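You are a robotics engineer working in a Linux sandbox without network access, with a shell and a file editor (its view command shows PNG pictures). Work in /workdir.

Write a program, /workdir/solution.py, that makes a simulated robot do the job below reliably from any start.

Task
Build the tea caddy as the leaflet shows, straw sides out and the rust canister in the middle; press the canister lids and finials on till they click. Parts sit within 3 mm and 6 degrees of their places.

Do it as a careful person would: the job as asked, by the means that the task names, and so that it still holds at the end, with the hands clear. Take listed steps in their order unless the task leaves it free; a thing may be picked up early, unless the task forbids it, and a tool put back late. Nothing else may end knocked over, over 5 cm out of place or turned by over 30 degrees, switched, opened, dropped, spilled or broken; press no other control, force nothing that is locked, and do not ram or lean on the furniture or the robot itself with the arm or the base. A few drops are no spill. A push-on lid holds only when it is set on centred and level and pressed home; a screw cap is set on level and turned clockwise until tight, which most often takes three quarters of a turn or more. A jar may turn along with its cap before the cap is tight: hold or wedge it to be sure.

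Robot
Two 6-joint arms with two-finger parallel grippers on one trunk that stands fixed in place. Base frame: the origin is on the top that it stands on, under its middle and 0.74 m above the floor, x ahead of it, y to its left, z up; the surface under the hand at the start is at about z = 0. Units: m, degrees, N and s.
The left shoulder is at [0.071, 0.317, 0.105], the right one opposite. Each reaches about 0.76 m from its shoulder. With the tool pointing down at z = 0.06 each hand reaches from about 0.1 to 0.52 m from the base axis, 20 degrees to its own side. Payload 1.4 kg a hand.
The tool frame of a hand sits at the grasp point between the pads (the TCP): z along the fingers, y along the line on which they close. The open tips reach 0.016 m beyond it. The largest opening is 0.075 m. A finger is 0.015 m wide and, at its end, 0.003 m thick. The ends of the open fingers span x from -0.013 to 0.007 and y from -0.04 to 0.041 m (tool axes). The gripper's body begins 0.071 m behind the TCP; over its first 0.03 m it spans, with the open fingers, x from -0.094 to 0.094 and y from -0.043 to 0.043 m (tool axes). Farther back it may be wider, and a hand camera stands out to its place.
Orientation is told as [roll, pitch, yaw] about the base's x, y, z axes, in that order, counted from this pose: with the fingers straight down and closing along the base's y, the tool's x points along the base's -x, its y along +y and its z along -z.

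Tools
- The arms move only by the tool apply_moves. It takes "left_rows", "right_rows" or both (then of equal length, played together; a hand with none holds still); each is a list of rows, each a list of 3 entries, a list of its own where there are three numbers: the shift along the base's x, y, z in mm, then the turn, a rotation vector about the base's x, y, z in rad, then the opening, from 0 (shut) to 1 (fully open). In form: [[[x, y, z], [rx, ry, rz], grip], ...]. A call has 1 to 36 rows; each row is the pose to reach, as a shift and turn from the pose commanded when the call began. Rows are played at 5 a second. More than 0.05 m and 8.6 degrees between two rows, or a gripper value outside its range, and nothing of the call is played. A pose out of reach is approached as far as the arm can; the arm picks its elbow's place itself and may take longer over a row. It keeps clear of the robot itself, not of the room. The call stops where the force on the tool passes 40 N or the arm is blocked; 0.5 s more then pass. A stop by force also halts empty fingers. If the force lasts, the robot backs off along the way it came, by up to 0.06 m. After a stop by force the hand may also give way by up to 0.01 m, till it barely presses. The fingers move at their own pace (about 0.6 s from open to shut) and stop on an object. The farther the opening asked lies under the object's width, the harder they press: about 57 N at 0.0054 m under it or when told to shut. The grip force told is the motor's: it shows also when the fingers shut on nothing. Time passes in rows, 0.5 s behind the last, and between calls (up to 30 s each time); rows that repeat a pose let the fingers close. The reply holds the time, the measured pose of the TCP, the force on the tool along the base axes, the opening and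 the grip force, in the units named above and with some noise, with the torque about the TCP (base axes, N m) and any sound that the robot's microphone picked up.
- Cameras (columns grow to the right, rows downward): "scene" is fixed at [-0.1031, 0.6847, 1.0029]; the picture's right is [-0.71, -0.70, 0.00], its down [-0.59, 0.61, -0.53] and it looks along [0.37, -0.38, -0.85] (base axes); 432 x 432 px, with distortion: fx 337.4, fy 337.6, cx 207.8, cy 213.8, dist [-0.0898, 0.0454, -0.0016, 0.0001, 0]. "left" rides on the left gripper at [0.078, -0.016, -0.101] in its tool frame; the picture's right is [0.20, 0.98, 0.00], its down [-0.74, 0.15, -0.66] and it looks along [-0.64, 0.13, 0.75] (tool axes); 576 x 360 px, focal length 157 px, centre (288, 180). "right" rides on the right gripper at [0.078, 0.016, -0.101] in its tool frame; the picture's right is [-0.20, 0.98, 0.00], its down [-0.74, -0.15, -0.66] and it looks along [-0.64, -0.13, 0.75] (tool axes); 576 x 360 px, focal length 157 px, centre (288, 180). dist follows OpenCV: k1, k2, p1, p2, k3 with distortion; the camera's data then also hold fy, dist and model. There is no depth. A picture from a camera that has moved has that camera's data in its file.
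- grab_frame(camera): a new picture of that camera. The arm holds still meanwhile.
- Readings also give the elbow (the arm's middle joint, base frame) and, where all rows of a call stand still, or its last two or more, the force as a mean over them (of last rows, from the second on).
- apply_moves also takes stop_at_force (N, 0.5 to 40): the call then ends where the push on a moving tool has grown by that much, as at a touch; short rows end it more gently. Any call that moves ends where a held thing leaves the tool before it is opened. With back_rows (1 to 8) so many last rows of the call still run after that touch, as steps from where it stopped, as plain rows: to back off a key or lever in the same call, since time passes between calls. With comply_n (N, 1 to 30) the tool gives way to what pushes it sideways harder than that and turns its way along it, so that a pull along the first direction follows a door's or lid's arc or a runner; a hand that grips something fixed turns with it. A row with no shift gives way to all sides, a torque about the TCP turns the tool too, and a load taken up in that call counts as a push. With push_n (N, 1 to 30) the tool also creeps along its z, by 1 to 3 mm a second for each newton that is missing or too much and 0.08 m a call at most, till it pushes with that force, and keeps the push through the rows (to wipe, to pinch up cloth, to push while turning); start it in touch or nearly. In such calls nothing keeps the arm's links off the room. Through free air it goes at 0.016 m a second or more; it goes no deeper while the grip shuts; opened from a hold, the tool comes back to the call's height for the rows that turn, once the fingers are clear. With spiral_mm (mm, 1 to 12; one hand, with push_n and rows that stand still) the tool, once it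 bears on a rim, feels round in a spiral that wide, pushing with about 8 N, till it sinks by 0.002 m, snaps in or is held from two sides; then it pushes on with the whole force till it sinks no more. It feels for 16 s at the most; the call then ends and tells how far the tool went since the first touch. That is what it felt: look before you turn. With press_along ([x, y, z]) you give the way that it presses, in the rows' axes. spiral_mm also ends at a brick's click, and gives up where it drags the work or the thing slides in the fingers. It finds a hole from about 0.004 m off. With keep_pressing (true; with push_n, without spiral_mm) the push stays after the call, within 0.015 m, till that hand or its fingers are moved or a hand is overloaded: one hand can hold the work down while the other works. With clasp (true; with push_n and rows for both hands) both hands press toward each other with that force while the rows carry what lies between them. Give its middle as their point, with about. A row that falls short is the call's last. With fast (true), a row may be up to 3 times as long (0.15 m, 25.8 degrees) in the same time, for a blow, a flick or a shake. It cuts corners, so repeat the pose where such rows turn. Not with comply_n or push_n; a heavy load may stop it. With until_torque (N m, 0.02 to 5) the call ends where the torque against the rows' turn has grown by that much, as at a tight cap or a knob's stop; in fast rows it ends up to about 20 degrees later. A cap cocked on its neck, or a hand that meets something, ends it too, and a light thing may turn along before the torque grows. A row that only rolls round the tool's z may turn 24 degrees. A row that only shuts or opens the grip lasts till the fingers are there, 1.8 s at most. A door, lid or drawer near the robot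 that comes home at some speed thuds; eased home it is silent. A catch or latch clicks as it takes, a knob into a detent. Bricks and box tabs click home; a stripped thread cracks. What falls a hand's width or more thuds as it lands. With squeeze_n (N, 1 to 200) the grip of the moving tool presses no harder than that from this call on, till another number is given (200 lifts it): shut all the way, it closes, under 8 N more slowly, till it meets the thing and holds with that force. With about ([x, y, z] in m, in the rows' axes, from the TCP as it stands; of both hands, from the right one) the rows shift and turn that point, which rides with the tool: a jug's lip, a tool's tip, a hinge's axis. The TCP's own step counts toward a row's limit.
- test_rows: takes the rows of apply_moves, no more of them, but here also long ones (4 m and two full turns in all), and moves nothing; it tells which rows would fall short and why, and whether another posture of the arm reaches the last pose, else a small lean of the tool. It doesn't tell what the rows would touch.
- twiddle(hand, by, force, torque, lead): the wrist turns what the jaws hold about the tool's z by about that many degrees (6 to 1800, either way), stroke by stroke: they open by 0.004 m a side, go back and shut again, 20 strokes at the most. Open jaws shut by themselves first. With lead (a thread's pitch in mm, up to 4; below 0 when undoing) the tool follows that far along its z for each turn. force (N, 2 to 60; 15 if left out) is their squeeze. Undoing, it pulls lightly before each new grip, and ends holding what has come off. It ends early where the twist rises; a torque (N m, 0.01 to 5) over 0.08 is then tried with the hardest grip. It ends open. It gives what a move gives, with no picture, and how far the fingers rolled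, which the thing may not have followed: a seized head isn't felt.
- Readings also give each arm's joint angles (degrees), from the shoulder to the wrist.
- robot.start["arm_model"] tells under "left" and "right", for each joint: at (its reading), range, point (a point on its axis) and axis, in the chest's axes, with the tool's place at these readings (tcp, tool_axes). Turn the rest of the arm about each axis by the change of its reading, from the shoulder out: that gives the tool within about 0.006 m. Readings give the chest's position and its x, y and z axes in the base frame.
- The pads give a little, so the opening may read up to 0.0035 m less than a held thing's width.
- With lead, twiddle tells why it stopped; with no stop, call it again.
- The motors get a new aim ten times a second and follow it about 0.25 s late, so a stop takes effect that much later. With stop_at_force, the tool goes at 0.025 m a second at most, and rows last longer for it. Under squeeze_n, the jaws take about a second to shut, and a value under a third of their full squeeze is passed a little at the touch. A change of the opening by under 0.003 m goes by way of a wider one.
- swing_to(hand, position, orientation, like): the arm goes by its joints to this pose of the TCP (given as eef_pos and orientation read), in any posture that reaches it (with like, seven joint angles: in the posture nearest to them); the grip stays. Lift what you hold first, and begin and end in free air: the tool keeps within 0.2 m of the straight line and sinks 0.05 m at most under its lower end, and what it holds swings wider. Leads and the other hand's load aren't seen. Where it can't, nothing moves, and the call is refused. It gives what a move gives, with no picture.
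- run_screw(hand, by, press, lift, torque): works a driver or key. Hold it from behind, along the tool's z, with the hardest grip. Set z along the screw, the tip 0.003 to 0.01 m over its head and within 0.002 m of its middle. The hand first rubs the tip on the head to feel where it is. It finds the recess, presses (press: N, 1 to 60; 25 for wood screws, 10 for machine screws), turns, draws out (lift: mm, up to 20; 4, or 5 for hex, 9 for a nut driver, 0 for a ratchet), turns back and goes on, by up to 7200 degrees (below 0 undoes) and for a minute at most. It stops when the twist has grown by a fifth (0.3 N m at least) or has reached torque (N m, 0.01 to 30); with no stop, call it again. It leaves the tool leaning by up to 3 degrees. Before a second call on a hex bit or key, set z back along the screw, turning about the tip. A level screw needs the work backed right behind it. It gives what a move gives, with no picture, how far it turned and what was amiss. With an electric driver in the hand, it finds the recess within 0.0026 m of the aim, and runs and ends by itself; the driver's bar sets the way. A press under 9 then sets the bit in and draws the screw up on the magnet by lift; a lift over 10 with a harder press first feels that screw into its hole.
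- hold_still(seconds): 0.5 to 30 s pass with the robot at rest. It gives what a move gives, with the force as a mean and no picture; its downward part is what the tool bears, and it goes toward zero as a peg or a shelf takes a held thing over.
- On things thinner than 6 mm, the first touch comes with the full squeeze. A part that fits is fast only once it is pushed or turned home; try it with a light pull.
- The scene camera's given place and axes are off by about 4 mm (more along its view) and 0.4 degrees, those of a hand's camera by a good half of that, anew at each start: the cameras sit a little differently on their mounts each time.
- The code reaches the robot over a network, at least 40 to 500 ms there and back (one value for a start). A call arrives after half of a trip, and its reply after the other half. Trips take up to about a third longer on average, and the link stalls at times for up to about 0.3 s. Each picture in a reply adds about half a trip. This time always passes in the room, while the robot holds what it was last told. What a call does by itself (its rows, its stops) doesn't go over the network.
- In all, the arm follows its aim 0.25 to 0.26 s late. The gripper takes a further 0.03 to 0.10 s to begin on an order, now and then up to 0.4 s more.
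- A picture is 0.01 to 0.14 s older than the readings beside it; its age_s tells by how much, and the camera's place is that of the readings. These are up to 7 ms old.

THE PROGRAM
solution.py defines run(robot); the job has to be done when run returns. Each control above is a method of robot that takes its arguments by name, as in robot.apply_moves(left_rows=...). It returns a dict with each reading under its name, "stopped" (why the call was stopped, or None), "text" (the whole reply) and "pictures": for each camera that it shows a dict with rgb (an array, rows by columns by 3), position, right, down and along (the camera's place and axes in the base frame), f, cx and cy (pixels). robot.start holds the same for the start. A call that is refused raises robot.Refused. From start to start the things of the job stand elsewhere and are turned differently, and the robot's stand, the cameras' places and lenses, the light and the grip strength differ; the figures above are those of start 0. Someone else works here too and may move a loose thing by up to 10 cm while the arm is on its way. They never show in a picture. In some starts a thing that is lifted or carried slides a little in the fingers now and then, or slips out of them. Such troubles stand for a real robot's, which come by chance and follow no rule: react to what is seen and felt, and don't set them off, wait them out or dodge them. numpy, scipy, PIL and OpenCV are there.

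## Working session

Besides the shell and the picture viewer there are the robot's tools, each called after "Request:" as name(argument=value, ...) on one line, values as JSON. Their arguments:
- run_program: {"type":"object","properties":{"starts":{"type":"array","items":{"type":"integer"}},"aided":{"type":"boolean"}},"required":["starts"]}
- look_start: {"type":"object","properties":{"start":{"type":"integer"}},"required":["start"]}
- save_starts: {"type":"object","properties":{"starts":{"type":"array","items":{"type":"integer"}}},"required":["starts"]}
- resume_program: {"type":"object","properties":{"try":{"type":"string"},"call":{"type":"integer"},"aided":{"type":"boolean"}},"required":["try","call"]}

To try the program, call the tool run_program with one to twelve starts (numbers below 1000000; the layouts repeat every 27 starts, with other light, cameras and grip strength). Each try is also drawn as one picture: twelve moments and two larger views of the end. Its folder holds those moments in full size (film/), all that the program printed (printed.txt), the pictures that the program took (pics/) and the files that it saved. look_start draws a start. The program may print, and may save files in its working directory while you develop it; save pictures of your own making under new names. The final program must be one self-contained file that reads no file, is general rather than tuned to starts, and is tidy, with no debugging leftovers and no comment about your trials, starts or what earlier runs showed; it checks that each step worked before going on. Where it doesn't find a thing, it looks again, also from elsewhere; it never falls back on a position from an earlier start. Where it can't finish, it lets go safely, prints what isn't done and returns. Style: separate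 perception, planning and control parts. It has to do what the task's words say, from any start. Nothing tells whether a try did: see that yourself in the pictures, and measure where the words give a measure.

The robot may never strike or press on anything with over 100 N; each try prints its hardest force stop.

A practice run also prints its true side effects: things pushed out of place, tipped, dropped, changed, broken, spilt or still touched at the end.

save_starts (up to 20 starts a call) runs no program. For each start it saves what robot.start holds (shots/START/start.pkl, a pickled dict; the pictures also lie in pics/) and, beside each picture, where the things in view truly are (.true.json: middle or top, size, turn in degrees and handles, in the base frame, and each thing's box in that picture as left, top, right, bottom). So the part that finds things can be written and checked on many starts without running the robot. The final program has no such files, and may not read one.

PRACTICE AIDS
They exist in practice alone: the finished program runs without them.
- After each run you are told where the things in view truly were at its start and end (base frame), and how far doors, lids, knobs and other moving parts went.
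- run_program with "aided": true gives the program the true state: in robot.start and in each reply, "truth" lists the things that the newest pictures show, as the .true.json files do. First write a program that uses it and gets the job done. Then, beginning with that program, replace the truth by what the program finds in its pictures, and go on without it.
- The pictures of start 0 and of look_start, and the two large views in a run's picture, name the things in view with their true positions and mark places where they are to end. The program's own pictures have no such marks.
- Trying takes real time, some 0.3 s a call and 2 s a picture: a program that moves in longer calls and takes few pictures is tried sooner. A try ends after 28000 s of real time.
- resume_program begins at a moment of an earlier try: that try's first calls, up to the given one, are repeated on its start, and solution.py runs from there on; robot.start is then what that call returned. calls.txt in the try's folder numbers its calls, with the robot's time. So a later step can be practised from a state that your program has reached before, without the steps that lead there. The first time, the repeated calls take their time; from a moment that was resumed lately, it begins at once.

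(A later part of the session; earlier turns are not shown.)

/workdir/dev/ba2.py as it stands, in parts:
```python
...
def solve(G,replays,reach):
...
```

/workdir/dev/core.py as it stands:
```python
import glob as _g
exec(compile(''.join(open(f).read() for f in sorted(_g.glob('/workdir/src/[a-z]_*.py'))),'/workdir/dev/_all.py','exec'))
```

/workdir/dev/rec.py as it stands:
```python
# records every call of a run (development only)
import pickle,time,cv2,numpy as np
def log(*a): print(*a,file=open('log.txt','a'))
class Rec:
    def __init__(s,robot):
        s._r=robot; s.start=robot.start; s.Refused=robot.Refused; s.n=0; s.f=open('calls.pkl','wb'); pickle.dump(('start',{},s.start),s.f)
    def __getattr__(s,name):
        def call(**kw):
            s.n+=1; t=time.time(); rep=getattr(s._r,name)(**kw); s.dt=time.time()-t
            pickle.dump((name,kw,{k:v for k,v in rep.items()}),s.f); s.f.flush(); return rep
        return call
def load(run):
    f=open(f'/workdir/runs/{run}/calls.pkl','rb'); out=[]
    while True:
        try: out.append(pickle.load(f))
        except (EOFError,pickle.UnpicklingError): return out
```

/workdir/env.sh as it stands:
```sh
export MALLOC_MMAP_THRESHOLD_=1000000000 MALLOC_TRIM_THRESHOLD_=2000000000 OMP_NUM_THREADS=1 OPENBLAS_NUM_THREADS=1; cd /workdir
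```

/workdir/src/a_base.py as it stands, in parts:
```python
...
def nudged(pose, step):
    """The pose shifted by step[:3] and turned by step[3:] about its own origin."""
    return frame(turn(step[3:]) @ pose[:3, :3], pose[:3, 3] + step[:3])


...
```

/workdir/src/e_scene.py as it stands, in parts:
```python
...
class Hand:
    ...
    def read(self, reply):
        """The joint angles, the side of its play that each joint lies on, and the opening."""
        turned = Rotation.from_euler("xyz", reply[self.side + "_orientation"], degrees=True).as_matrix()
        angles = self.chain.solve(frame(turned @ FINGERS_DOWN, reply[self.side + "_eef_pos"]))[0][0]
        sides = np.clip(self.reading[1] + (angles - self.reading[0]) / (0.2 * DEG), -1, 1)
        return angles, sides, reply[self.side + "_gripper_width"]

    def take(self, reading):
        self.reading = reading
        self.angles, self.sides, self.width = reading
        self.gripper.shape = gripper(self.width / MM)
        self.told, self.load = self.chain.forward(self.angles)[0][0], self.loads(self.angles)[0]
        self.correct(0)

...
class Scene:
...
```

```bash
cd /workdir; cut -c1-250 runs/009_start0/log.txt | head -150
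```

```text
== checkpoint 26 t=66 cpu=52 real=117
move ('left', 'teal canister', array([238.0, 660.0,   0.0]), 'to', array([373.0, 196.0,  16.0]), '', 'cost 0.1 lean 0')
30 take      err [ 0.1 -1.4 -2.8 -0.5  0.1  0.3] F [2 4 0] w 54.8 seen True 0.70/0.54/4/n145
32 take      err [-0.3 -0.9  2.1  0.2 -0.1 -0.3] F [0 1 0] w 54.8 seen True 0.54/0.46/4/n166
37 gripped   err [ 1.1  2.3  1.1  0.4 -0.3 -0.3] F [-1 -1  0] w 38.9 | left joints allow a turn about the tool's z of: [120.0, -120.0]
40 lifted    err [0.0 0.0 0.0 0.0 0.0 0.0] F [ 0 -1 -1] w 38.9 seen True 0.77/0.50/1/n158 in [ 2.6 -0.1 29.2] sd [0.6 0.4 0.6] pl None
42 hover     err [ 2.1  1.1  5.3  0.2 -0.2  0.2] F [1 0 1] w 38.9 seen True 0.82/0.59/0/n152 in [ 2.5 -0.1 29.0] sd [0.3 0.3 0.5] pl True
47 entry     err [-0.1  0.4  0.7  0.1 -0.2 -0.1] F [-4  0 -3] w 38.9 seen True 0.76/0.50/0/n152 in [ 2.4 -0.1 29.0] sd [0.3 0.2 0.4] pl True
50 entry     err [-0.0  0.2 -0.0  0.1  0.0 -0.0] F [ 0 -1  1] w 38.9 seen True 0.75/0.50/0/n151 in [ 2.4 -0.1 28.9] sd [0.2 0.2 0.4] pl True
50 entry2    err [-0.0  0.2 -0.0  0.1  0.0 -0.0] F [ 0 -1  1] w 38.9 seen True 0.75/0.50/0/n151 in [ 2.4 -0.1 28.9] sd [0.2 0.2 0.4] pl True
51 down 4.6  err [-0.7 -0.1  0.0 -0.1 -0.0 -0.0] F [1 0 0] w 38.9 | left joints allow a turn about the tool's z of: [160.0, -80.0]
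52 down 1.6  err [ 0.5  0.3  0.3  0.0 -0.1 -0.3] F [ 6 -2  3] w 38.9 | left joints allow a turn about the tool's z of: [160.0, -80.0]
53 down -0.4 err [ 0.1  0.1  1.8 -0.0 -0.4 -0.1] F [2 0 3] w 38.9 | left joints allow a turn about the tool's z of: [160.0, -80.0]
54 down 2    err [-0.1 -0.2 -0.1 -0.1 -0.3  0.0] F [ 2 -1 -1] w 38.9 | left joints allow a turn about the tool's z of: [160.0, -80.0]
55 down -2   err [ 0.1 -0.1  3.2 -0.1 -0.3  0.1] F [-2  0  2] w 38.9 | left joints allow a turn about the tool's z of: [160.0, -80.0]
56 seated    err [-0.1 -0.1  1.5 -0.1 -0.3  0.1] F [-2  0  2] w 38.9 seen True 0.88/0.66/0/n130 in [ 2.5 -0.1 28.9] sd [0.2 0.2 0.4] pl True
59 left      err [0.0 0.0 0.0 0.0 0.0 0.0] F [ 0  0 -2] w 47.8 seen True 0.81/0.60/0/n130
59 off seat [-0.5 -0.2  1.5  0.2 -0.2  0.0]
== checkpoint 59 t=144 cpu=58 real=222
move ('left', 'rust canister', array([463.0, 565.0,   0.0]), 'to', array([329.0, 215.0,  16.0]), '', 'cost 0.3 lean 10')
62 take      err [-1.1  0.4  1.8  0.1 -0.3  0.4] F [4 3 0] w 54.9 seen True 0.80/0.58/0/n146
64 take      err [ 0.1  0.6  0.5 -0.0  0.1 -0.1] F [3 3 3] w 54.9 seen True 0.52/0.44/2/n174
65 gripped   err [ 0.3  0.0  0.8 -0.0  0.1 -0.4] F [-1  0  0] w 39.7 | left joints allow a turn about the tool's z of: [110.0, -120.0]
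68 lifted    err [0.0 0.0 0.0 0.0 0.0 0.0] F [-1  0 -2] w 39.7 seen True 0.74/0.56/0/n160 in [ 4.3 -0.0 28.3] sd [0.5 0.4 0.4] pl None
70 hover     err [ 0.5 -1.9  5.1 -0.2  0.2 -0.3] F [1 1 0] w 39.7 seen True 0.75/0.49/0/n127 in [ 4.3  0.0 28.6] sd [0.4 0.3 0.5] pl True
75 entry     err [-0.9  0.6  0.1 -0.0 -0.0  0.0] F [ 1 -1 -1] w 39.7 seen True 0.61/0.36/0/n134 in [ 4.3  0.0 28.4] sd [0.4 0.2 0.4] pl True
80 entry     err [-2.8  0.8 -0.3  0.2  0.5  0.1] F [-2  0 -1] w 39.7 seen True 0.76/0.61/0/n119 in [ 4.3 -0.0 28.4] sd [0.3 0.2 0.4] pl True
84 entry2    err [ 0.4  0.4  0.4  0.2 -0.2  0.0] F [-2  1 -1] w 39.7 | left joints allow a turn about the tool's z of: [120.0, -130.0]
85 down 4.6  err [ 0.4 -0.8 -0.1 -0.3 -0.2  0.2] F [0 0 2] w 39.7 | left joints allow a turn about the tool's z of: [120.0, -130.0]
86 down 1.6  err [ 0.6 -0.5  0.7 -0.2 -0.2 -0.1] F [ 1 -1  1] w 39.7 | left joints allow a turn about the tool's z of: [120.0, -130.0]
87 down -0.4 err [ 0.6 -0.2  1.4 -0.1 -0.3  0.1] F [ 2 -1  3] w 39.7 | left joints allow a turn about the tool's z of: [120.0, -130.0]
88 down 2    err [ 0.6 -0.3  0.5 -0.1 -0.1  0.1] F [-1  0 -2] w 39.7 | left joints allow a turn about the tool's z of: [120.0, -130.0]
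89 down -2   err [ 0.8 -0.4  2.6 -0.2 -0.2  0.1] F [-1 -1  3] w 39.7 | left joints allow a turn about the tool's z of: [120.0, -130.0]
90 seated    err [ 0.9 -0.5  0.9 -0.2 -0.3 -0.0] F [-1 -1  3] w 39.7 seen True 0.73/0.56/0/n124 in [ 4.2 -0.0 28.3] sd [0.3 0.2 0.3] pl True
93 left      err [0.0 0.0 0.0 0.0 0.0 0.0] F [ 0  0 -1] w 47.9 seen True 0.66/0.42/2/n92
93 off seat [ 0.5 -0.1  1.1 -0.0 -0.1 -0.2]
== checkpoint 93 t=193 cpu=65 real=290
move ('left', 'golden canister', array([455.0, 643.0,   0.0]), 'to', array([287.0, 234.0,  16.0]), '', 'cost 1.2 lean 15')
96 take      err [-1.1 -1.7  1.0  0.1  0.3 -0.1] F [-10  -5  -2] w 54.8 seen True 0.65/0.53/1/n79
98 take      err [ 0.0  0.1 -0.1  0.1  0.2  0.1] F [ 1 -1  1] w 54.8 seen True 0.58/0.44/0/n106 miss post
99 gripped   err [-0.3  0.7 -0.9 -0.2  0.1  0.1] F [-2 -2  0] w 38.8 | left joints allow a turn about the tool's z of: [10.0, -40.0]
102 lifted    err [0.0 0.0 0.0 0.0 0.0 0.0] F [-10  -5  -2] w 38.8 seen True 0.68/0.47/0/n93 in [-6.2 -0.0 26.2] sd [0.5 0.5 0.5] pl True
104 hover     err [ 3.4 -1.0  0.6 -0.8  0.2  0.2] F [-2  1 -1] w 38.8 seen True 0.80/0.55/1/n82 in [-6.2  0.1 25.9] sd [0.3 0.3 0.6] pl True miss teal canister,rust canister
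108 entry     err [-0.2 -0.1  0.3  0.0  0.1 -0.1] F [1 0 0] w 38.8 seen False 0.49/0.21/0/n83 in [-6.2  0.1 25.9] sd [0.3 0.3 0.6] pl True miss golden canister,rust canister
109 entry     err [-0.2 -0.2  0.3  0.0  0.1 -0.1] F [1 0 0] w 38.8 seen False 0.53/0.22/0/n81 in [-6.2  0.1 25.9] sd [0.3 0.3 0.6] pl True miss golden canister,rust canister
109 entry2    err [-0.2 -0.2  0.3  0.0  0.1 -0.1] F [1 0 0] w 38.8 seen False 0.53/0.22/0/n81 in [-6.2  0.1 25.9] sd [0.3 0.3 0.6] pl True miss golden canister,rust canister
110 down 4.6  err [ 0.3 -0.5 -0.0 -0.0 -0.0 -0.1] F [0 0 1] w 38.8 | left joints allow a turn about the tool's z of: [120.0, -130.0]
111 down 1.6  err [-0.1 -0.0  0.2  0.0  0.1 -0.1] F [1 0 1] w 38.8 | left joints allow a turn about the tool's z of: [120.0, -130.0]
112 down -0.4 err [-0.1 -0.2  2.0 -0.0  0.1 -0.0] F [ 1 -1  3] w 38.8 | left joints allow a turn about the tool's z of: [120.0, -130.0]
113 down 2    err [-0.1 -0.1 -0.2 -0.1 -0.4 -0.1] F [ 2 -1  1] w 38.8 | left joints allow a turn about the tool's z of: [120.0, -130.0]
114 down -2   err [-0.3 -0.2  3.4 -0.1 -0.4 -0.0] F [1 0 4] w 38.8 | left joints allow a turn about the tool's z of: [120.0, -130.0]
115 seated    err [-0.7 -0.1  1.7 -0.1 -0.2 -0.0] F [1 0 4] w 38.8 seen True 0.62/0.34/1/n45 in [-6.1  0.0 25.9] sd [0.3 0.3 0.5] pl True miss rust canister
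118 left      err [0.0 0.0 0.0 0.0 0.0 0.0] F [ 0  0 -1] w 47.8 seen True 0.88/0.71/0/n42
118 off seat [-0.9 -0.1  2.0  0.3 -0.2  0.0]
== checkpoint 118 t=233 cpu=73 real=358
move ('left', 'canister lid', array([ 323.0, -198.0,   -2.0]), 'to', array([286.0, 234.0,  53.0]), '', 'cost 3.8 lean 25')
121 take      err [-1.5  0.8 -1.1  0.2 -0.2  0.0] F [ 0 -1  0] w 55.9 seen True 0.96/0.99/2/n47
123 take      err [ 0.8  0.8  0.5 -0.1  0.2  0.1] F [-8 10  0] w 55.9 seen True 0.98/0.90/0/n64
125 gripped   err [ 0.4 -0.4  0.0  0.0  0.2  0.0] F [0 0 2] w 41.1 | left joints allow a turn about the tool's z of: [20.0, 0.0]
128 lifted    err [0.0 0.0 0.0 0.0 0.0 0.0] F [-2  4  0] w 41.1 seen True 0.96/0.92/0/n54 in [-3.4 -0.1 18.7] sd [0.6 0.3 0.6] pl True
130 hover     err [ 0.6  0.9  2.3  0.3  0.5 -0.3] F [-1  0  0] w 41.1 seen True 0.88/0.65/1/n40 in [-3.2 -0.3 18.4] sd [0.2 0.2 0.8] pl True miss golden canister,rust canister
135 entry     err [-0.8 -0.7  0.5  0.1  0.1 -0.2] F [-1  0 -1] w 41.1 seen True 0.88/0.63/0/n42 in [-3.0 -0.4 18.2] sd [0.2 0.2 0.7] pl True miss golden canister,rust canister
140 entry     err [-0.0 -0.3 -0.3  0.2 -0.1 -0.3] F [-2 -1  0] w 41.1 seen True 0.82/0.60/0/n45 in [-2.9 -0.4 18.1] sd [0.2 0.2 0.6] pl True miss golden canister,rust canister
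144 entry2    err [-1.7 -0.1 -1.2 -0.2  0.5  0.3] F [-3 -3 -2] w 41.1 | left joints allow a turn about the tool's z of: [240.0, -10.0]
145 down 7.5  err [ 0.7  0.0 -0.3 -0.1  0.3 -0.0] F [1 0 2] w 41.1 | left joints allow a turn about the tool's z of: [240.0, -10.0]
146 down 4.5  err [ 0.6 -0.6  3.0 -0.2 -0.5  0.0] F [2 0 3] w 41.1 | left joints allow a turn about the tool's z of: [240.0, -10.0]
147 down 2.5  err [ 0.2 -1.0  0.7 -0.4 -0.0 -0.1] F [2 0 2] w 41.1 | left joints allow a turn about the tool's z of: [240.0, -10.0]
148 down 2    err [ 1.1 -0.5  1.6 -0.3 -0.3  0.1] F [1 0 2] w 41.1 | left joints allow a turn about the tool's z of: [240.0, -10.0]
149 down -2   err [ 0.7 -0.8  3.7 -0.3 -0.1  0.1] F [0 1 6] w 41.1 | left joints allow a turn about the tool's z of: [240.0, -10.0] / heard: snap
150 press -4  err [ 0.1 -1.8  1.7 -0.7 -0.5 -0.2] F [0 3 6] w 41.1 | left joints allow a turn about the tool's z of: [240.0, -10.0]
151 press -7  err [ 0.5 -1.8  1.5 -1.1 -0.4  0.1] F [-1  0  7] w 41.1 | left joints allow a turn about the tool's z of: [240.0, -10.0]
152 press -10 err [ 0.8 -2.4  1.3 -1.6 -0.5  0.2] F [-2  3  9] w 41.1 | left joints allow a turn about the tool's z of: [240.0, -10.0]
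153 press -13 err [ 1.2 -2.7  1.0 -1.9 -0.6  0.5] F [-4  4 13] w 41.1 | left joints allow a turn about the tool's z of: [240.0, -10.0]
154 press -16 err [ 0.9 -2.9  0.6 -2.2 -0.9  0.5] F [-5  6 17] w 41.1 | left joints allow a turn about the tool's z of: [240.0, -10.0]
155 seated    err [ 2.0 -1.5  1.8 -2.1 -0.9  0.9] F [-5  6 17] w 41.1 seen True 0.85/0.61/0/n47 in [-2.9 -0.4 18.0] sd [0.2 0.2 0.6] pl True miss rust canister
158 left      err [0.0 0.0 0.0 0.0 0.0 0.0] F [-2 -1 -2] w 49.2 seen True 0.78/0.46/3/n18 miss rust canister
158 off seat [  1.7   0.9 -13.6  -0.7  -0.0   0.6]
== checkpoint 158 t=297 cpu=82 real=463
move ('right', 'canister lid', array([ 459.0, -261.0,   -1.0]), 'to', array([140.0,   0.0,   0.0]), 'relay', 'cost 4.4 lean 0')
162 take      err [-2.1  2.4 -1.9  0.2  1.0 -0.3] F [8 0 1] w 56.1 seen True 1.00/0.98/1/n52
164 take      err [-0.1  1.9 -0.1  0.0  0.1  0.0] F [0 0 2] w 56.1 seen True 1.00/0.90/6/n62
169 gripped   err [-3.7 -1.8 -1.6 -0.2  0.8 -0.1] F [-2  0  0] w 41.9 | right joints allow a turn about the tool's z of: [120.0, -120.0]
172 lifted    err [0.0 0.0 0.0 0.0 0.0 0.0] F [-2  0 -2] w 41.9 seen True 0.93/0.80/5/n55 in [-2.9  0.1 17.0] sd [0.9 0.4 0.7] pl None
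174 hover     err [-1.3  1.1  3.3  0.2  0.1 -0.2] F [0 0 1] w 41.9 seen True 0.84/0.39/0/n57 in [-2.7  0.1 16.9] sd [0.5 0.5 0.7] pl True
175 down 2    err [-0.1  0.6  1.0  0.1  0.1  0.2] F [1 2 2] w 41.9 | right joints allow a turn about the tool's z of: [120.0, -70.0]
176 down -2   err [ 0.3 -0.9  0.7 -0.0 -0.1 -0.1] F [0 0 0] w 41.9 | right joints allow a turn about the tool's z of: [120.0, -70.0]
177 seated    err [-0.1 -0.9 -0.9  0.1 -0.0 -0.1] F [0 0 0] w 41.9 seen True 0.82/0.46/0/n57 in [-2.7  0.1 16.8] sd [0.5 0.5 0.6] pl True
180 left      err [0.0 0.0 0.0 0.0 0.0 0.0] F [ 2  4 -1] w 48.9 seen True 0.98/0.84/1/n51
180 off seat [-0.1 -1.5 -1.1  0.0  0.1 -0.1]
== checkpoint 180 t=338 cpu=89 real=512
move ('right', 'canister lid', array([564.0, -91.0,  -0.0]), 'to', array([330.0, 214.0,  53.0]), '', 'cost 5.2 lean 40')
183 take      err [-1.5  0.6  0.3 -0.3  0.1 -0.0] F [-1 -2 -2] w 56.3 seen True 1.00/0.80/1/n51
185 take      err [ 0.3 -0.3  2.7  0.3 -0.1  0.2] F [-6 -3 -1] w 56.3 seen True 0.81/0.72/10/n59
188 gripped   err [ 0.6 -0.2  1.2 -0.3  0.0  0.0] F [ 0 -1  1] w 41.7 | right joints allow a turn about the tool's z of: [110.0, -120.0]
191 lifted    err [0.0 0.0 0.0 0.0 0.0 0.0] F [4 2 0] w 41.7 seen True 0.67/0.58/5/n54 in [ 5.8 -0.0 18.5] sd [0.8 0.5 0.4] pl None
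193 hover     err [-2.2  1.2  6.2  0.7 -0.0  0.3] F [-2 -2 -1] w 41.7 seen True 0.77/0.58/0/n35 in [ 5.8  0.1 18.5] sd [0.6 0.4 0.3] pl False miss plinth,golden canister,rust canister
198 entry     err [ 0.1 -0.6 -1.2  0.8 -0.1 -0.1] F [-3 -8 -4] w 41.7 seen True 0.88/0.61/0/n34 in [ 5.8  0.1 18.5] sd [0.6 0.2 0.2] pl True miss golden canister
203 entry     err [-0.1 -1.0 -1.2  0.2  0.3 -0.1] F [ 0 -3 -1] w 41.7 seen True 0.91/0.65/0/n33 in [ 5.8  0.2 18.4] sd [0.5 0.2 0.2] pl True miss golden canister
207 entry2    err [-0.1 -0.5 -2.3 -0.3  0.1 -0.0] F [1 4 2] w 41.7 | right joints allow a turn about the tool's z of: [70.0, -10.0]
208 down 7.5  err [ 0.0 -0.6 -1.2 -0.1 -0.1 -0.0] F [2 6 2] w 41.7 | right joints allow a turn about the tool's z of: [70.0, -10.0]
209 down 4.5  err [-0.5 -0.7 -1.2 -0.1  0.1  0.2] F [1 4 1] w 41.7 | right joints allow a turn about the tool's z of: [70.0, -20.0]
210 down 2.5  err [-0.5 -0.7  0.7 -0.0  0.0 -0.1] F [0 3 0] w 41.7 | right joints allow a turn about the tool's z of: [70.0, -20.0]
211 down 2    err [ 0.8  0.8  0.7  0.4 -0.3  0.2] F [4 9 3] w 41.7 | right joints allow a turn about the tool's z of: [70.0, -20.0] / heard: snap
212 down -2   err [-0.8 -0.9  3.9 -0.0 -0.1 -0.2] F [1 2 1] w 41.7 | right joints allow a turn about the tool's z of: [70.0, -20.0]
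213 press -4  err [ 0.9 -0.3  0.9  0.3 -0.3  0.0] F [-2 -4  0] w 41.7 | right joints allow a turn about the tool's z of: [70.0, -30.0]
214 press -7  err [ 1.1 -0.5  1.2  0.6 -0.4 -0.1] F [2 9 5] w 41.7 | right joints allow a turn about the tool's z of: [70.0, -30.0]
215 press -10 err [ 0.4 -0.8  0.0  1.0 -0.5 -0.1] F [ -4 -11  -1] w 41.7 | right joints allow a turn about the tool's z of: [70.0, -40.0]
216 press -13 err [ 0.2 -0.0  1.0  1.1 -0.6 -0.0] F [0 2 4] w 41.7 | right joints allow a turn about the tool's z of: [70.0, -40.0]
217 press -16 err [ 0.4 -0.6 -0.1  1.1 -0.7 -0.0] F [-2 -5  3] w 41.7 | right joints allow a turn about the tool's z of: [70.0, -160.0]
218 seated    err [-0.8  0.0  1.1  1.0 -0.5  0.0] F [-2 -5  3] w 41.7 seen True 0.91/0.61/0/n34 in [ 5.8  0.2 18.4] sd [0.5 0.2 0.2] pl True miss golden canister
221 left      err [0.0 0.0 0.0 0.0 0.0 0.0] F [ 0 -1 -1] w 48.8 seen True 0.60/0.63/6/n20 miss golden canister
221 off seat [ 0.2  2.2 -1.2  1.4 -0.0 -0.0]
== checkpoint 221 t=405 cpu=100 real=599
move ('right', 'canister lid', array([140.0,  -2.0,  -1.0]), 'to', array([372.0, 195.0,  52.0]), '', 'cost 7.1 lean 40')
224 take      err [ -0.6   1.7 -13.6  -2.4   0.3   0.3] F [ 0  0 -3] w 55.6 seen True 1.00/0.88/4/n53
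226 take      err [ 0.2 -0.5 -2.4 -1.0 -0.2  0.3] F [ -4 -11  18] w 55.4 seen True 0.84/0.65/1/n58
231 gripped   err [ 1.6  5.9 -1.9  0.9 -0.4 -0.0] F [1 0 2] w 41.8 | right joints allow a turn about the tool's z of: [120.0, -40.0]
234 lifted    err [0.0 0.0 0.0 0.0 0.0 0.0] F [ 0  3 -1] w 41.8 seen True 0.84/0.61/5/n56 in [ 8.5  0.2 13.0] sd [0.5 0.7 0.3] pl True
236 hover     err [ 2.6 -5.9 11.0  1.1 -1.4 -0.2] F [-2 -2 -1] w 41.8 seen True 0.83/0.78/1/n47 in [ 8.3  0.4 12.9] sd [0.3 0.6 0.3] pl True miss golden canister
241 entry     err [-0.5  0.4 -2.4 -0.1  0.4 -0.3] F [1 3 0] w 41.8 seen True 0.92/0.86/0/n24 in [ 8.3  0.4 12.9] sd [0.3 0.6 0.2] pl True miss golden canister
246 entry     err [ 0.1 -0.9 -4.1 -0.3  0.1 -0.2] F [4 3 2] w 41.8 seen True 0.82/0.83/0/n22 in [ 8.3  0.5 12.8] sd [0.2 0.6 0.2] pl True miss golden canister
250 entry2    err [ 2.4  2.1  2.3  0.7 -0.4 -0.2] F [6 9 2] w 41.8 | right joints allow a turn about the tool's z of: [160.0, -80.0]
251 down 7.5  err [-0.8  0.5 -0.6  0.0 -0.0  0.2] F [3 3 1] w 41.8 | right joints allow a turn about the tool's z of: [160.0, -80.0]
252 down 4.5  err [-0.7  0.4  1.9  0.0 -0.1  0.2] F [-3 -4 -2] w 41.8 | right joints allow a turn about the tool's z of: [160.0, -80.0]
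253 down 2.5  err [-0.7  0.6  4.5  0.2 -0.2  0.2] F [8 9 4] w 41.8 | right joints allow a turn about the tool's z of: [160.0, -80.0]
254 stuck     err [-0.0  0.3 -0.0  0.3 -0.2  0.2] F [8 9 4] w 41.8 seen True 0.88/0.87/0/n24 in [ 8.3  0.5 12.8] sd [0.2 0.6 0.2] pl True miss golden canister
255 spiral    err [-0.3  5.4  6.3 13.0 -8.2  2.2] F [1 1 9] w 41.8 | right joints allow a turn about the tool's z of: [160.0, -80.0] / the right tool went since the first touch: [0.0022, 0.0001, 0.0019]
256 down 2    err [0.2 4.7 1.4 2.1 0.3 0.1] F [-2 -4  9] w 41.8 | right joints allow a turn about the tool's z of: [160.0, -80.0]
257 down -2   err [ 0.7  3.9  4.8  1.0  0.3 -0.5] F [-1 -2 11] w 41.8 | right joints allow a turn about the tool's z of: [160.0, -80.0]
258 press -4  err [ 0.5  4.0  2.5  1.0  0.2 -0.7] F [ 2  2 14] w 41.8 | right joints allow a turn about the tool's z of: [160.0, -80.0]
259 press -7  err [ 0.2  4.1  2.2  1.0  0.3 -0.9] F [ 2  0 13] w 41.8 | right joints allow a turn about the tool's z of: [160.0, -80.0]
260 press -10 err [-0.1  3.9  2.0  1.2  0.3 -1.1] F [ 0  0 14] w 41.8 | right joints allow a turn about the tool's z of: [160.0, -80.0]
261 press -13 err [-0.1  4.4  2.1  1.2  0.5 -1.0] F [ 1  0 17] w 41.8 | right joints allow a turn about the tool's z of: [160.0, -80.0]
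262 press -16 err [-0.3  4.7  1.6  1.1  0.7 -0.9] F [-2 -3 16] w 41.8 | right joints allow a turn about the tool's z of: [160.0, -80.0]
263 seated    err [ 0.3  5.3  2.6  1.1  0.8 -1.1] F [-2 -3 16] w 41.8 seen True 0.78/0.67/0/n23 in [ 8.3  0.5 12.8] sd [0.6 1.0 0.5] pl False miss plinth,leaflet,teal canister,rust canister
266 left      err [0.0 0.0 0.0 0.0 0.0 0.0] F [-3 -2  8] w 49.4 seen None 0.78/0.67/0/n23 miss plinth,leaflet,golden canister,teal canister,rust canister
266 off seat [  0.2  -6.8 -29.4  -3.1   1.4  -2.3]
== checkpoint 266 t=492 cpu=110 real=739
move ('left', 'post', array([157.0, 591.0,   0.0]), 'to', array([236.0, 201.0,  16.0]), '', 'cost 1.1 lean 0')
270 take      err [-1.2  1.9  3.0  0.3 -0.1  0.8] F [1 5 1] w 38.0 seen True 0.86/0.85/1/n159
272 take      err [ 1.6  1.2  2.4  0.1 -0.0  0.1] F [2 1 2] w 38.0 seen True 0.86/0.77/3/n174 miss short panel
277 gripped   err [ 0.2  0.5  0.6 -0.0 -0.1 -0.1] F [1 1 1] w 23.4 | left joints allow a turn about the tool's z of: [110.0, -130.0]
280 lifted    err [0.0 0.0 0.0 0.0 0.0 0.0] F [ 1  0 -1] w 23.4 seen True 0.82/0.73/0/n147 in [ 0.8 -0.0 45.5] sd [2.0 1.1 0.5] pl None miss short panel
282 hover     err [-5.2  1.8  0.5 -0.7 -0.2  0.1] F [-1  2 -2] w 23.4 seen True 0.70/0.43/0/n151 in [ 0.9 -0.2 45.4] sd [0.7 1.0 0.9] pl False miss plinth,golden canister,canister lid,teal canister,rust canister
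287 entry     err [-0.4  0.9  0.0  0.0 -0.0  0.0] F [-2  0 -1] w 23.4 seen True 0.66/0.33/0/n148 in [ 1.0 -0.2 45.2] sd [0.7 0.9 0.8] pl False miss plinth,golden canister,canister lid,canister lid,teal canister,rust canister
292 entry     err [-0.1  0.5  0.3  0.0 -0.0  0.0] F [-1  0  0] w 23.4 seen True 0.67/0.36/0/n147 in [ 1.1 -0.3 45.1] sd [0.7 0.9 0.8] pl False miss plinth,golden canister,canister lid,canister lid,teal canister,rust canister
296 entry2    err [-0.6 -0.2  0.2 -0.2  0.1 -0.3] F [-2  0 -2] w 23.4 | left joints allow a turn about the tool's z of: [40.0, -210.0]
297 down 80.0 err [ 0.1  0.9 -0.5  0.3  0.1  0.2] F [0 1 0] w 23.4 | left joints allow a turn about the tool's z of: [40.0, -210.0]
298 down 77.0 err [-0.1  0.3  2.1 -0.3 -0.4 -0.1] F [ 1 -1  3] w 23.4 | left joints allow a turn about the tool's z of: [40.0, -210.0]
299 down 75.0 err [-0.0  0.5  4.1  0.1 -0.6 -0.3] F [-1  2  4] w 23.4 | left joints allow a turn about the tool's z of: [40.0, -210.0]
```

View /workdir/runs/009_start0/film.png

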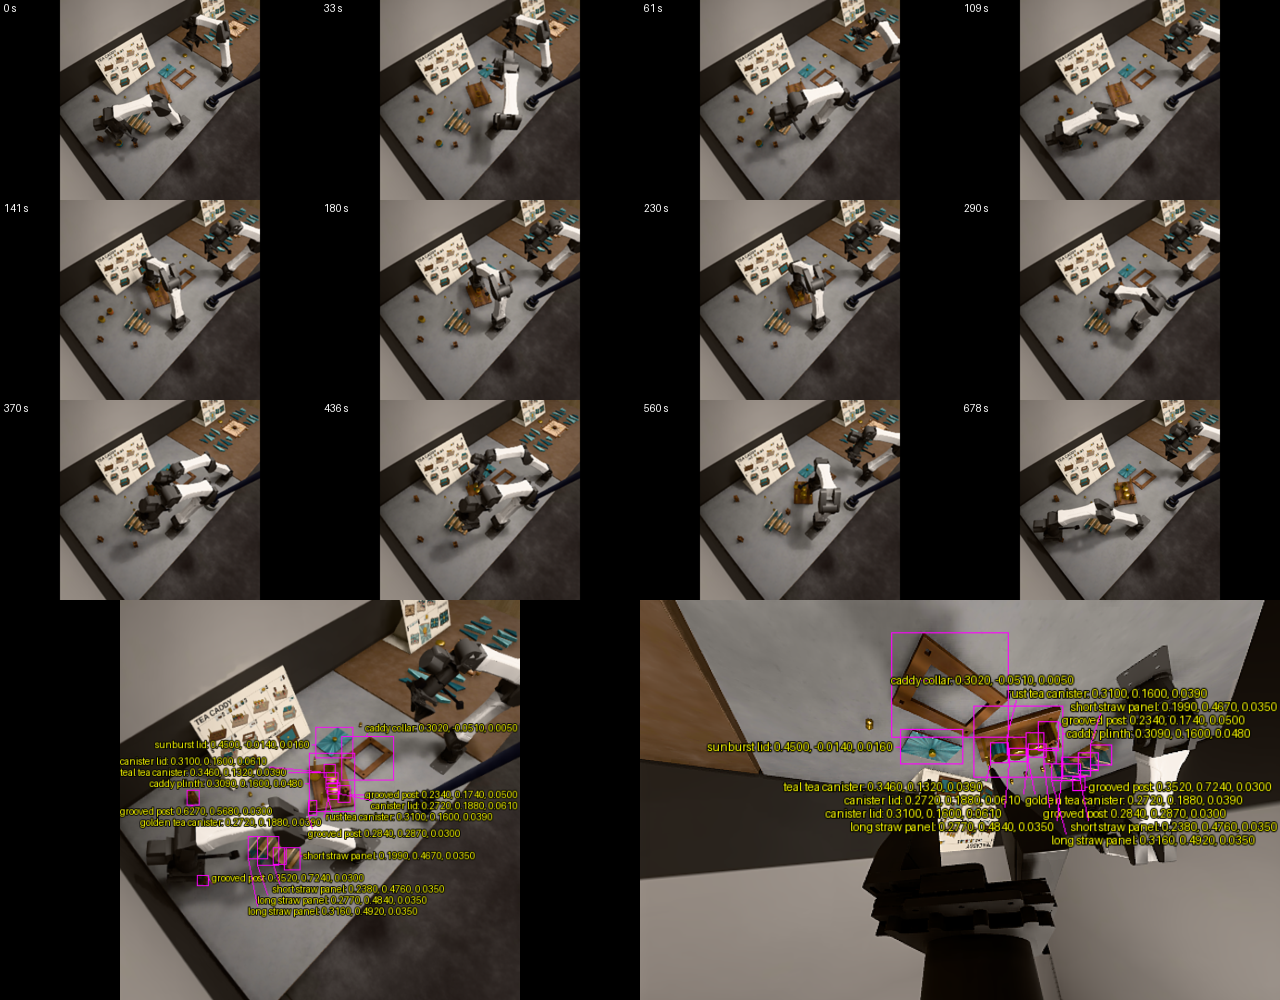

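```bash
cd /workdir; . ./env.sh; cat > dev/jt.py <<'E'
from dv import *
from rec import load
def joints(run):
    calls=load(run); sc=Scene(calls[0][2]); aim={s:h.told.copy() for s,h in sc.hands.items()}; out=[]
    for n,(name,kw,rep) in enumerate(calls):
        if name!='apply_moves': continue
        s='left' if 'left_rows' in kw else 'right'; h=sc.hands[s]; q0=h.angles; a0=h.chain.solve(aim[s])[0][0]
        P=[nudged(aim[s],np.r_[np.array(r[0])*MM,r[1]]) for r in kw[s+'_rows']]; aim[s]=P[-1]; h.take(h.read(rep))
        out.append(dict(n=n,s=s,q0=q0,a0=a0,A=h.chain.solve(np.array(P))[0],q=h.angles,F=np.array(rep[s+'_force']),load=h.load,kw=kw,rep=rep,ja=np.array(rep[s+'_joint angles'])[JOINTS]))
    return out
if __name__=='__main__':
    for d in joints(sys.argv[1]):
        if int(sys.argv[2])<=d['n']<=int(sys.argv[3]): print(d['n'],len(d['A']),'daim',(d['A'][-1]-d['a0'])/DEG,'dq',(d['q']-d['q0'])/DEG,'aim-q',(d['A'][-1]-d['q'])/DEG, 'chk',d['q']/DEG-d['ja'])
E
cd dev; python jt.py 009_start0 28 56 | cut -c1-190;  python jt.py 009_start0 69 89| cut -c1-190
```

```text
28 13 daim [  7.35  60.34 -36.9   -5.69  20.04  76.96] dq [  6.87  60.46 -37.64  -5.15  19.31  76.7 ] aim-q [-0.   -0.4   1.08 -0.74  0.25  0.07] chk [ 0.01 -0.02  0.02 -0.09 -0.01  0.11]
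29 1 daim [ 0.36 -0.88  1.13 -0.25  0.24  0.  ] dq [ 0.22 -0.52  1.63 -0.61  0.23  0.12] aim-q [ 0.14 -0.76  0.58 -0.38  0.26 -0.05] chk [ 0.03  0.06 -0.05 -0.    0.02  0.03]
31 5 daim [-0.    0.97  6.79 -7.51  0.03 -0.74] dq [-0.01 -0.21  7.18 -7.68  0.24 -0.61] aim-q [ 0.15  0.42  0.19 -0.21  0.05 -0.18] chk [ 0.02  0.05 -0.07  0.01  0.06  0.02]
33 1 daim [-0.    0.31 -0.86  0.6  -0.    0.67] dq [ 0.    0.47 -0.41  0.35 -0.06  0.6 ] aim-q [ 0.15  0.26 -0.26  0.05  0.11 -0.12] chk [ 0.02  0.12 -0.18  0.16  0.01  0.02]
34 1 daim [-0.    0.04 -0.06 -0.61  0.   -0.72] dq [ 0.08  0.15 -0.23 -0.63  0.13 -0.82] aim-q [ 0.07  0.15 -0.09  0.07 -0.02 -0.02] chk [-0.    0.07 -0.12  0.03 -0.06  0.  ]
35 1 daim [-0.46 -0.    0.71  0.76 -0.34  0.79] dq [-0.24  0.04  0.44  0.84 -0.21  0.65] aim-q [-0.15  0.11  0.18 -0.02 -0.16  0.11] chk [-0.04  0.   -0.08  0.07  0.03 -0.05]
36 1 daim [-0.15 -0.53 -0.76 -0.71  0.   -0.64] dq [-0.06  0.02 -0.8  -0.42  0.04  0.04] aim-q [-0.24 -0.44  0.22 -0.3  -0.2  -0.57] chk [-0.    0.12 -0.18  0.15 -0.03 -0.  ]
37 1 daim [0. 0. 0. 0. 0. 0.] dq [-0.16 -0.03  0.04 -0.1  -0.13 -0.46] aim-q [-0.07 -0.41  0.18 -0.2  -0.07 -0.11] chk [-0.07  0.09 -0.14  0.04 -0.05  0.03]
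38 3 daim [ 0.   -0.15 -1.3   1.69 -0.    0.  ] dq [-0.04 -0.02 -1.06  1.58  0.03 -0.04] aim-q [-0.03 -0.53 -0.07 -0.09 -0.1  -0.07] chk [-0.01  0.07 -0.1   0.03 -0.03 -0.01]
39 4 daim [ 0.   -0.23 -3.95  4.49 -0.    0.  ] dq [ 0.08 -0.54 -3.29  3.83  0.    0.08] aim-q [-0.11 -0.22 -0.72  0.57 -0.1  -0.15] chk [ 0.07  0.03  0.01 -0.05 -0.02 -0.03]
41 31 daim [ 77.55 -17.09  26.67  -8.52  -0.68  38.63] dq [ 77.33 -17.43  25.36  -7.62  -0.89  38.42] aim-q [ 0.11  0.12  0.6  -0.33  0.11  0.06] chk [-0.    0.   -0.03  0.03 -0.01 -0.01]
43 2 daim [ 0.16  0.22  1.75 -1.89 -0.59  0.  ] dq [ 0.14  0.1   2.05 -2.02 -0.34  0.05] aim-q [ 0.12  0.24  0.3  -0.2  -0.14  0.01] chk [-0.06 -0.    0.02  0.02 -0.05 -0.06]
44 1 daim [-0.    0.07 -0.75  0.64  0.45 -0.54] dq [-0.01  0.2  -0.43  0.63  0.2  -0.31] aim-q [ 0.13  0.11 -0.02 -0.18  0.11 -0.22] chk [ 0.03  0.   -0.01  0.04  0.05  0.03]
45 1 daim [ 0.   -0.55  0.75 -0.72  0.    0.66] dq [ 0.13 -0.05  0.39 -0.63 -0.04  0.43] aim-q [ 0.   -0.39  0.34 -0.27  0.14  0.01] chk [-0.04  0.05 -0.02  0.02  0.02 -0.04]
46 1 daim [-0.32  0.   -0.72  0.6   0.   -0.63] dq [-0.24 -0.18 -0.05  0.15  0.05 -0.34] aim-q [-0.08 -0.21 -0.33  0.18  0.1  -0.28] chk [ 0.02 -0.02  0.03 -0.04 -0.03 -0.09]
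48 1 daim [-0.    0.56 -0.06  0.07 -0.5   0.  ] dq [ 0.02  0.14 -0.19  0.18 -0.34  0.03] aim-q [-0.1   0.21 -0.2   0.07 -0.07 -0.3 ] chk [-0.06  0.02  0.04  0.04 -0.07 -0.06]
49 1 daim [ 0.    0.03  0.67 -0.57  0.42 -0.  ] dq [ 0.04  0.13  0.   -0.04  0.3   0.03] aim-q [-0.14  0.12  0.46 -0.46  0.04 -0.34] chk [-0.02  0.04 -0.05 -0.    0.03 -0.02]
51 2 daim [ 0.    0.13  0.52 -0.66 -0.44  0.  ] dq [-0.14 -0.04  0.75 -0.81 -0.3  -0.04] aim-q [ 0.01  0.29  0.23 -0.32 -0.1  -0.3 ] chk [-0.07  0.01  0.1  -0.11  0.03  0.04]
52 3 daim [-0.    0.16  0.48 -0.66  0.31 -0.  ] dq [-0.03  0.27  0.21 -0.58  0.19 -0.24] aim-q [ 0.04  0.18  0.5  -0.4   0.03 -0.06] chk [ 0.   -0.02 -0.09  0.01  0.02 -0.1 ]
53 2 daim [ 0.    0.1   0.31 -0.41 -0.    0.5 ] dq [ 0.12 -0.3   0.54 -0.46  0.04  0.22] aim-q [-0.08  0.58  0.27 -0.35 -0.01  0.22] chk [ 0.03 -0.02  0.05  0.05  0.06 -0.08]
54 1 daim [-0.   -0.09 -1.04  1.08 -0.33 -0.  ] dq [-0.1   0.01 -0.12  0.21 -0.19  0.11] aim-q [ 0.01  0.48 -0.65  0.52 -0.15  0.11] chk [ 0.03 -0.01  0.03 -0.04  0.07  0.03]
55 3 daim [ 0.    0.2   1.28 -1.37 -0.    0.  ] dq [ 0.01  0.02  0.12 -0.22  0.06  0.01] aim-q [-0.    0.66  0.51 -0.63 -0.21  0.1 ] chk [ 0.04  0.01 -0.05  0.04  0.02  0.04]
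69 23 daim [ 51.16 -47.93  71.36 -23.33  -1.19  -2.52] dq [ 51.34 -48.39  69.91 -22.3   -1.37  -2.5 ] aim-q [-0.07  0.07  0.29 -0.36  0.21  0.03] chk [-0.04 -0.01  0.01  0.03 -0.03 -0.03]
71 2 daim [-0.34  0.17  1.77 -2.07  0.19  0.27] dq [-0.14  0.17  1.97 -2.29  0.41  0.56] aim-q [-0.28  0.07  0.09 -0.14 -0.01 -0.26] chk [ 0.03 -0.04 -0.02  0.04  0.07  0.03]
72 1 daim [-0.11 -0.    0.   -0.    0.   -0.72] dq [-0.2   0.04 -0.03  0.   -0.14 -0.68] aim-q [-0.19  0.02  0.11 -0.14  0.14 -0.3 ] chk [ 0.03  0.01 -0.04  0.04  0.03  0.05]
73 1 daim [-0.1  -0.53  0.02  0.    0.    0.63] dq [-0.18 -0.04  0.1  -0.15 -0.08  0.12] aim-q [-0.11 -0.46  0.04  0.01  0.22  0.21] chk [-0.05  0.06 -0.04  0.09 -0.06 -0.03]
74 1 daim [ 0.35  0.    0.    0.57 -0.04  0.07] dq [ 0.29 -0.14  0.1   0.12  0.15  0.18] aim-q [-0.05 -0.32 -0.06  0.45  0.03  0.1 ] chk [ 0.04  0.02  0.06 -0.09  0.09 -0.05]
76 1 daim [-0.    0.65 -0.78  0.   -0.   -0.  ] dq [-0.03  0.06 -0.36  0.22 -0.09  0.07] aim-q [-0.02  0.28 -0.48  0.24  0.13  0.03] chk [ 0.01 -0.02 -0.01  0.03 -0.    0.02]
77 1 daim [ 0.15  0.1  -0.   -0.49  0.01 -0.  ] dq [-0.03  0.53 -0.47 -0.06 -0.03 -0.13] aim-q [ 0.16 -0.15 -0.01 -0.2   0.16  0.15] chk [-0.02  0.01 -0.08 -0.03 -0.03 -0.11]
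78 1 daim [ 0.03 -0.66  0.64 -0.05  0.05  0.06] dq [-0.01 -0.69  0.62 -0.25  0.09  0.09] aim-q [ 0.2  -0.12  0.01  0.    0.12  0.12] chk [-0.03  0.02  0.05 -0.08 -0.04 -0.01]
79 1 daim [ 0.03  0.67  0.    0.58 -0.    0.  ] dq [ 0.15  0.44 -0.06  0.72  0.03  0.12] aim-q [ 0.09  0.11  0.07 -0.14  0.09 -0.  ] chk [ 0.02  0.07 -0.11  0.04 -0.01  0.01]
81 1 daim [-0.    0.14 -0.84 -0.64  0.   -0.47] dq [-0.08  0.2  -0.86 -0.24 -0.04 -0.26] aim-q [ 0.17  0.05  0.09 -0.54  0.13 -0.21] chk [ 0.03 -0.04 -0.07  0.11  0.05  0.05]
82 1 daim [ 0.   -0.56  0.94 -0.13 -0.    0.59] dq [ 0.18 -0.05  0.57 -0.23  0.13  0.47] aim-q [-0.01 -0.45  0.46 -0.44  0.   -0.09] chk [ 0.02  0.01 -0.1   0.08 -0.02  0.02]
83 1 daim [-0.31 -0.    0.08  0.   -0.38 -0.66] dq [-0.25 -0.17  0.61 -0.4  -0.33 -0.63] aim-q [-0.07 -0.28 -0.07 -0.03 -0.04 -0.11] chk [-0.03  0.04  0.01 -0.03 -0.05 -0.02]
84 1 daim [-0.    0.47 -0.88  0.54  0.45  0.65] dq [ 0.08  0.05 -0.57  0.48  0.48  0.38] aim-q [-0.16  0.13 -0.38  0.03 -0.07  0.16] chk [-0.05 -0.01 -0.06  0.05 -0.08 -0.04]
85 3 daim [ 0.    0.2   1.15 -1.2  -0.48  0.  ] dq [-0.16  0.07  0.8  -1.14 -0.5   0.14] aim-q [ 0.    0.26 -0.03 -0.04 -0.06  0.02] chk [-0.01 -0.04  0.04 -0.09 -0.07  0.  ]
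86 2 daim [ 0.    0.18  0.56 -0.78  0.31 -0.53] dq [ 0.02  0.25  0.24 -0.39  0.05 -0.28] aim-q [-0.02  0.19  0.29 -0.43  0.21 -0.23] chk [ 0.01  0.01 -0.12  0.02 -0.02  0.03]
87 2 daim [ 0.    0.12  0.34 -0.46  0.01  0.5 ] dq [-0.06 -0.05  0.37 -0.43  0.12  0.14] aim-q [ 0.05  0.37  0.25 -0.46  0.1   0.13] chk [ 0.05 -0.04 -0.04 -0.01 -0.   -0.04]
88 1 daim [-0.   -0.15 -1.04  1.11  0.   -0.  ] dq [ 0.07  0.07 -0.48  0.61  0.03  0.07] aim-q [-0.02  0.15 -0.3   0.04  0.07  0.07] chk [ 0.02  0.02 -0.03  0.1   0.03  0.03]
89 4 daim [ 0.    0.25  1.26 -1.4  -0.   -0.48] dq [-0.1   0.11  0.38 -0.58 -0.13 -0.09] aim-q [ 0.07  0.29  0.58 -0.78  0.19 -0.32] chk [ 0.02  0.03 -0.05  0.02  0.    0.03]
```

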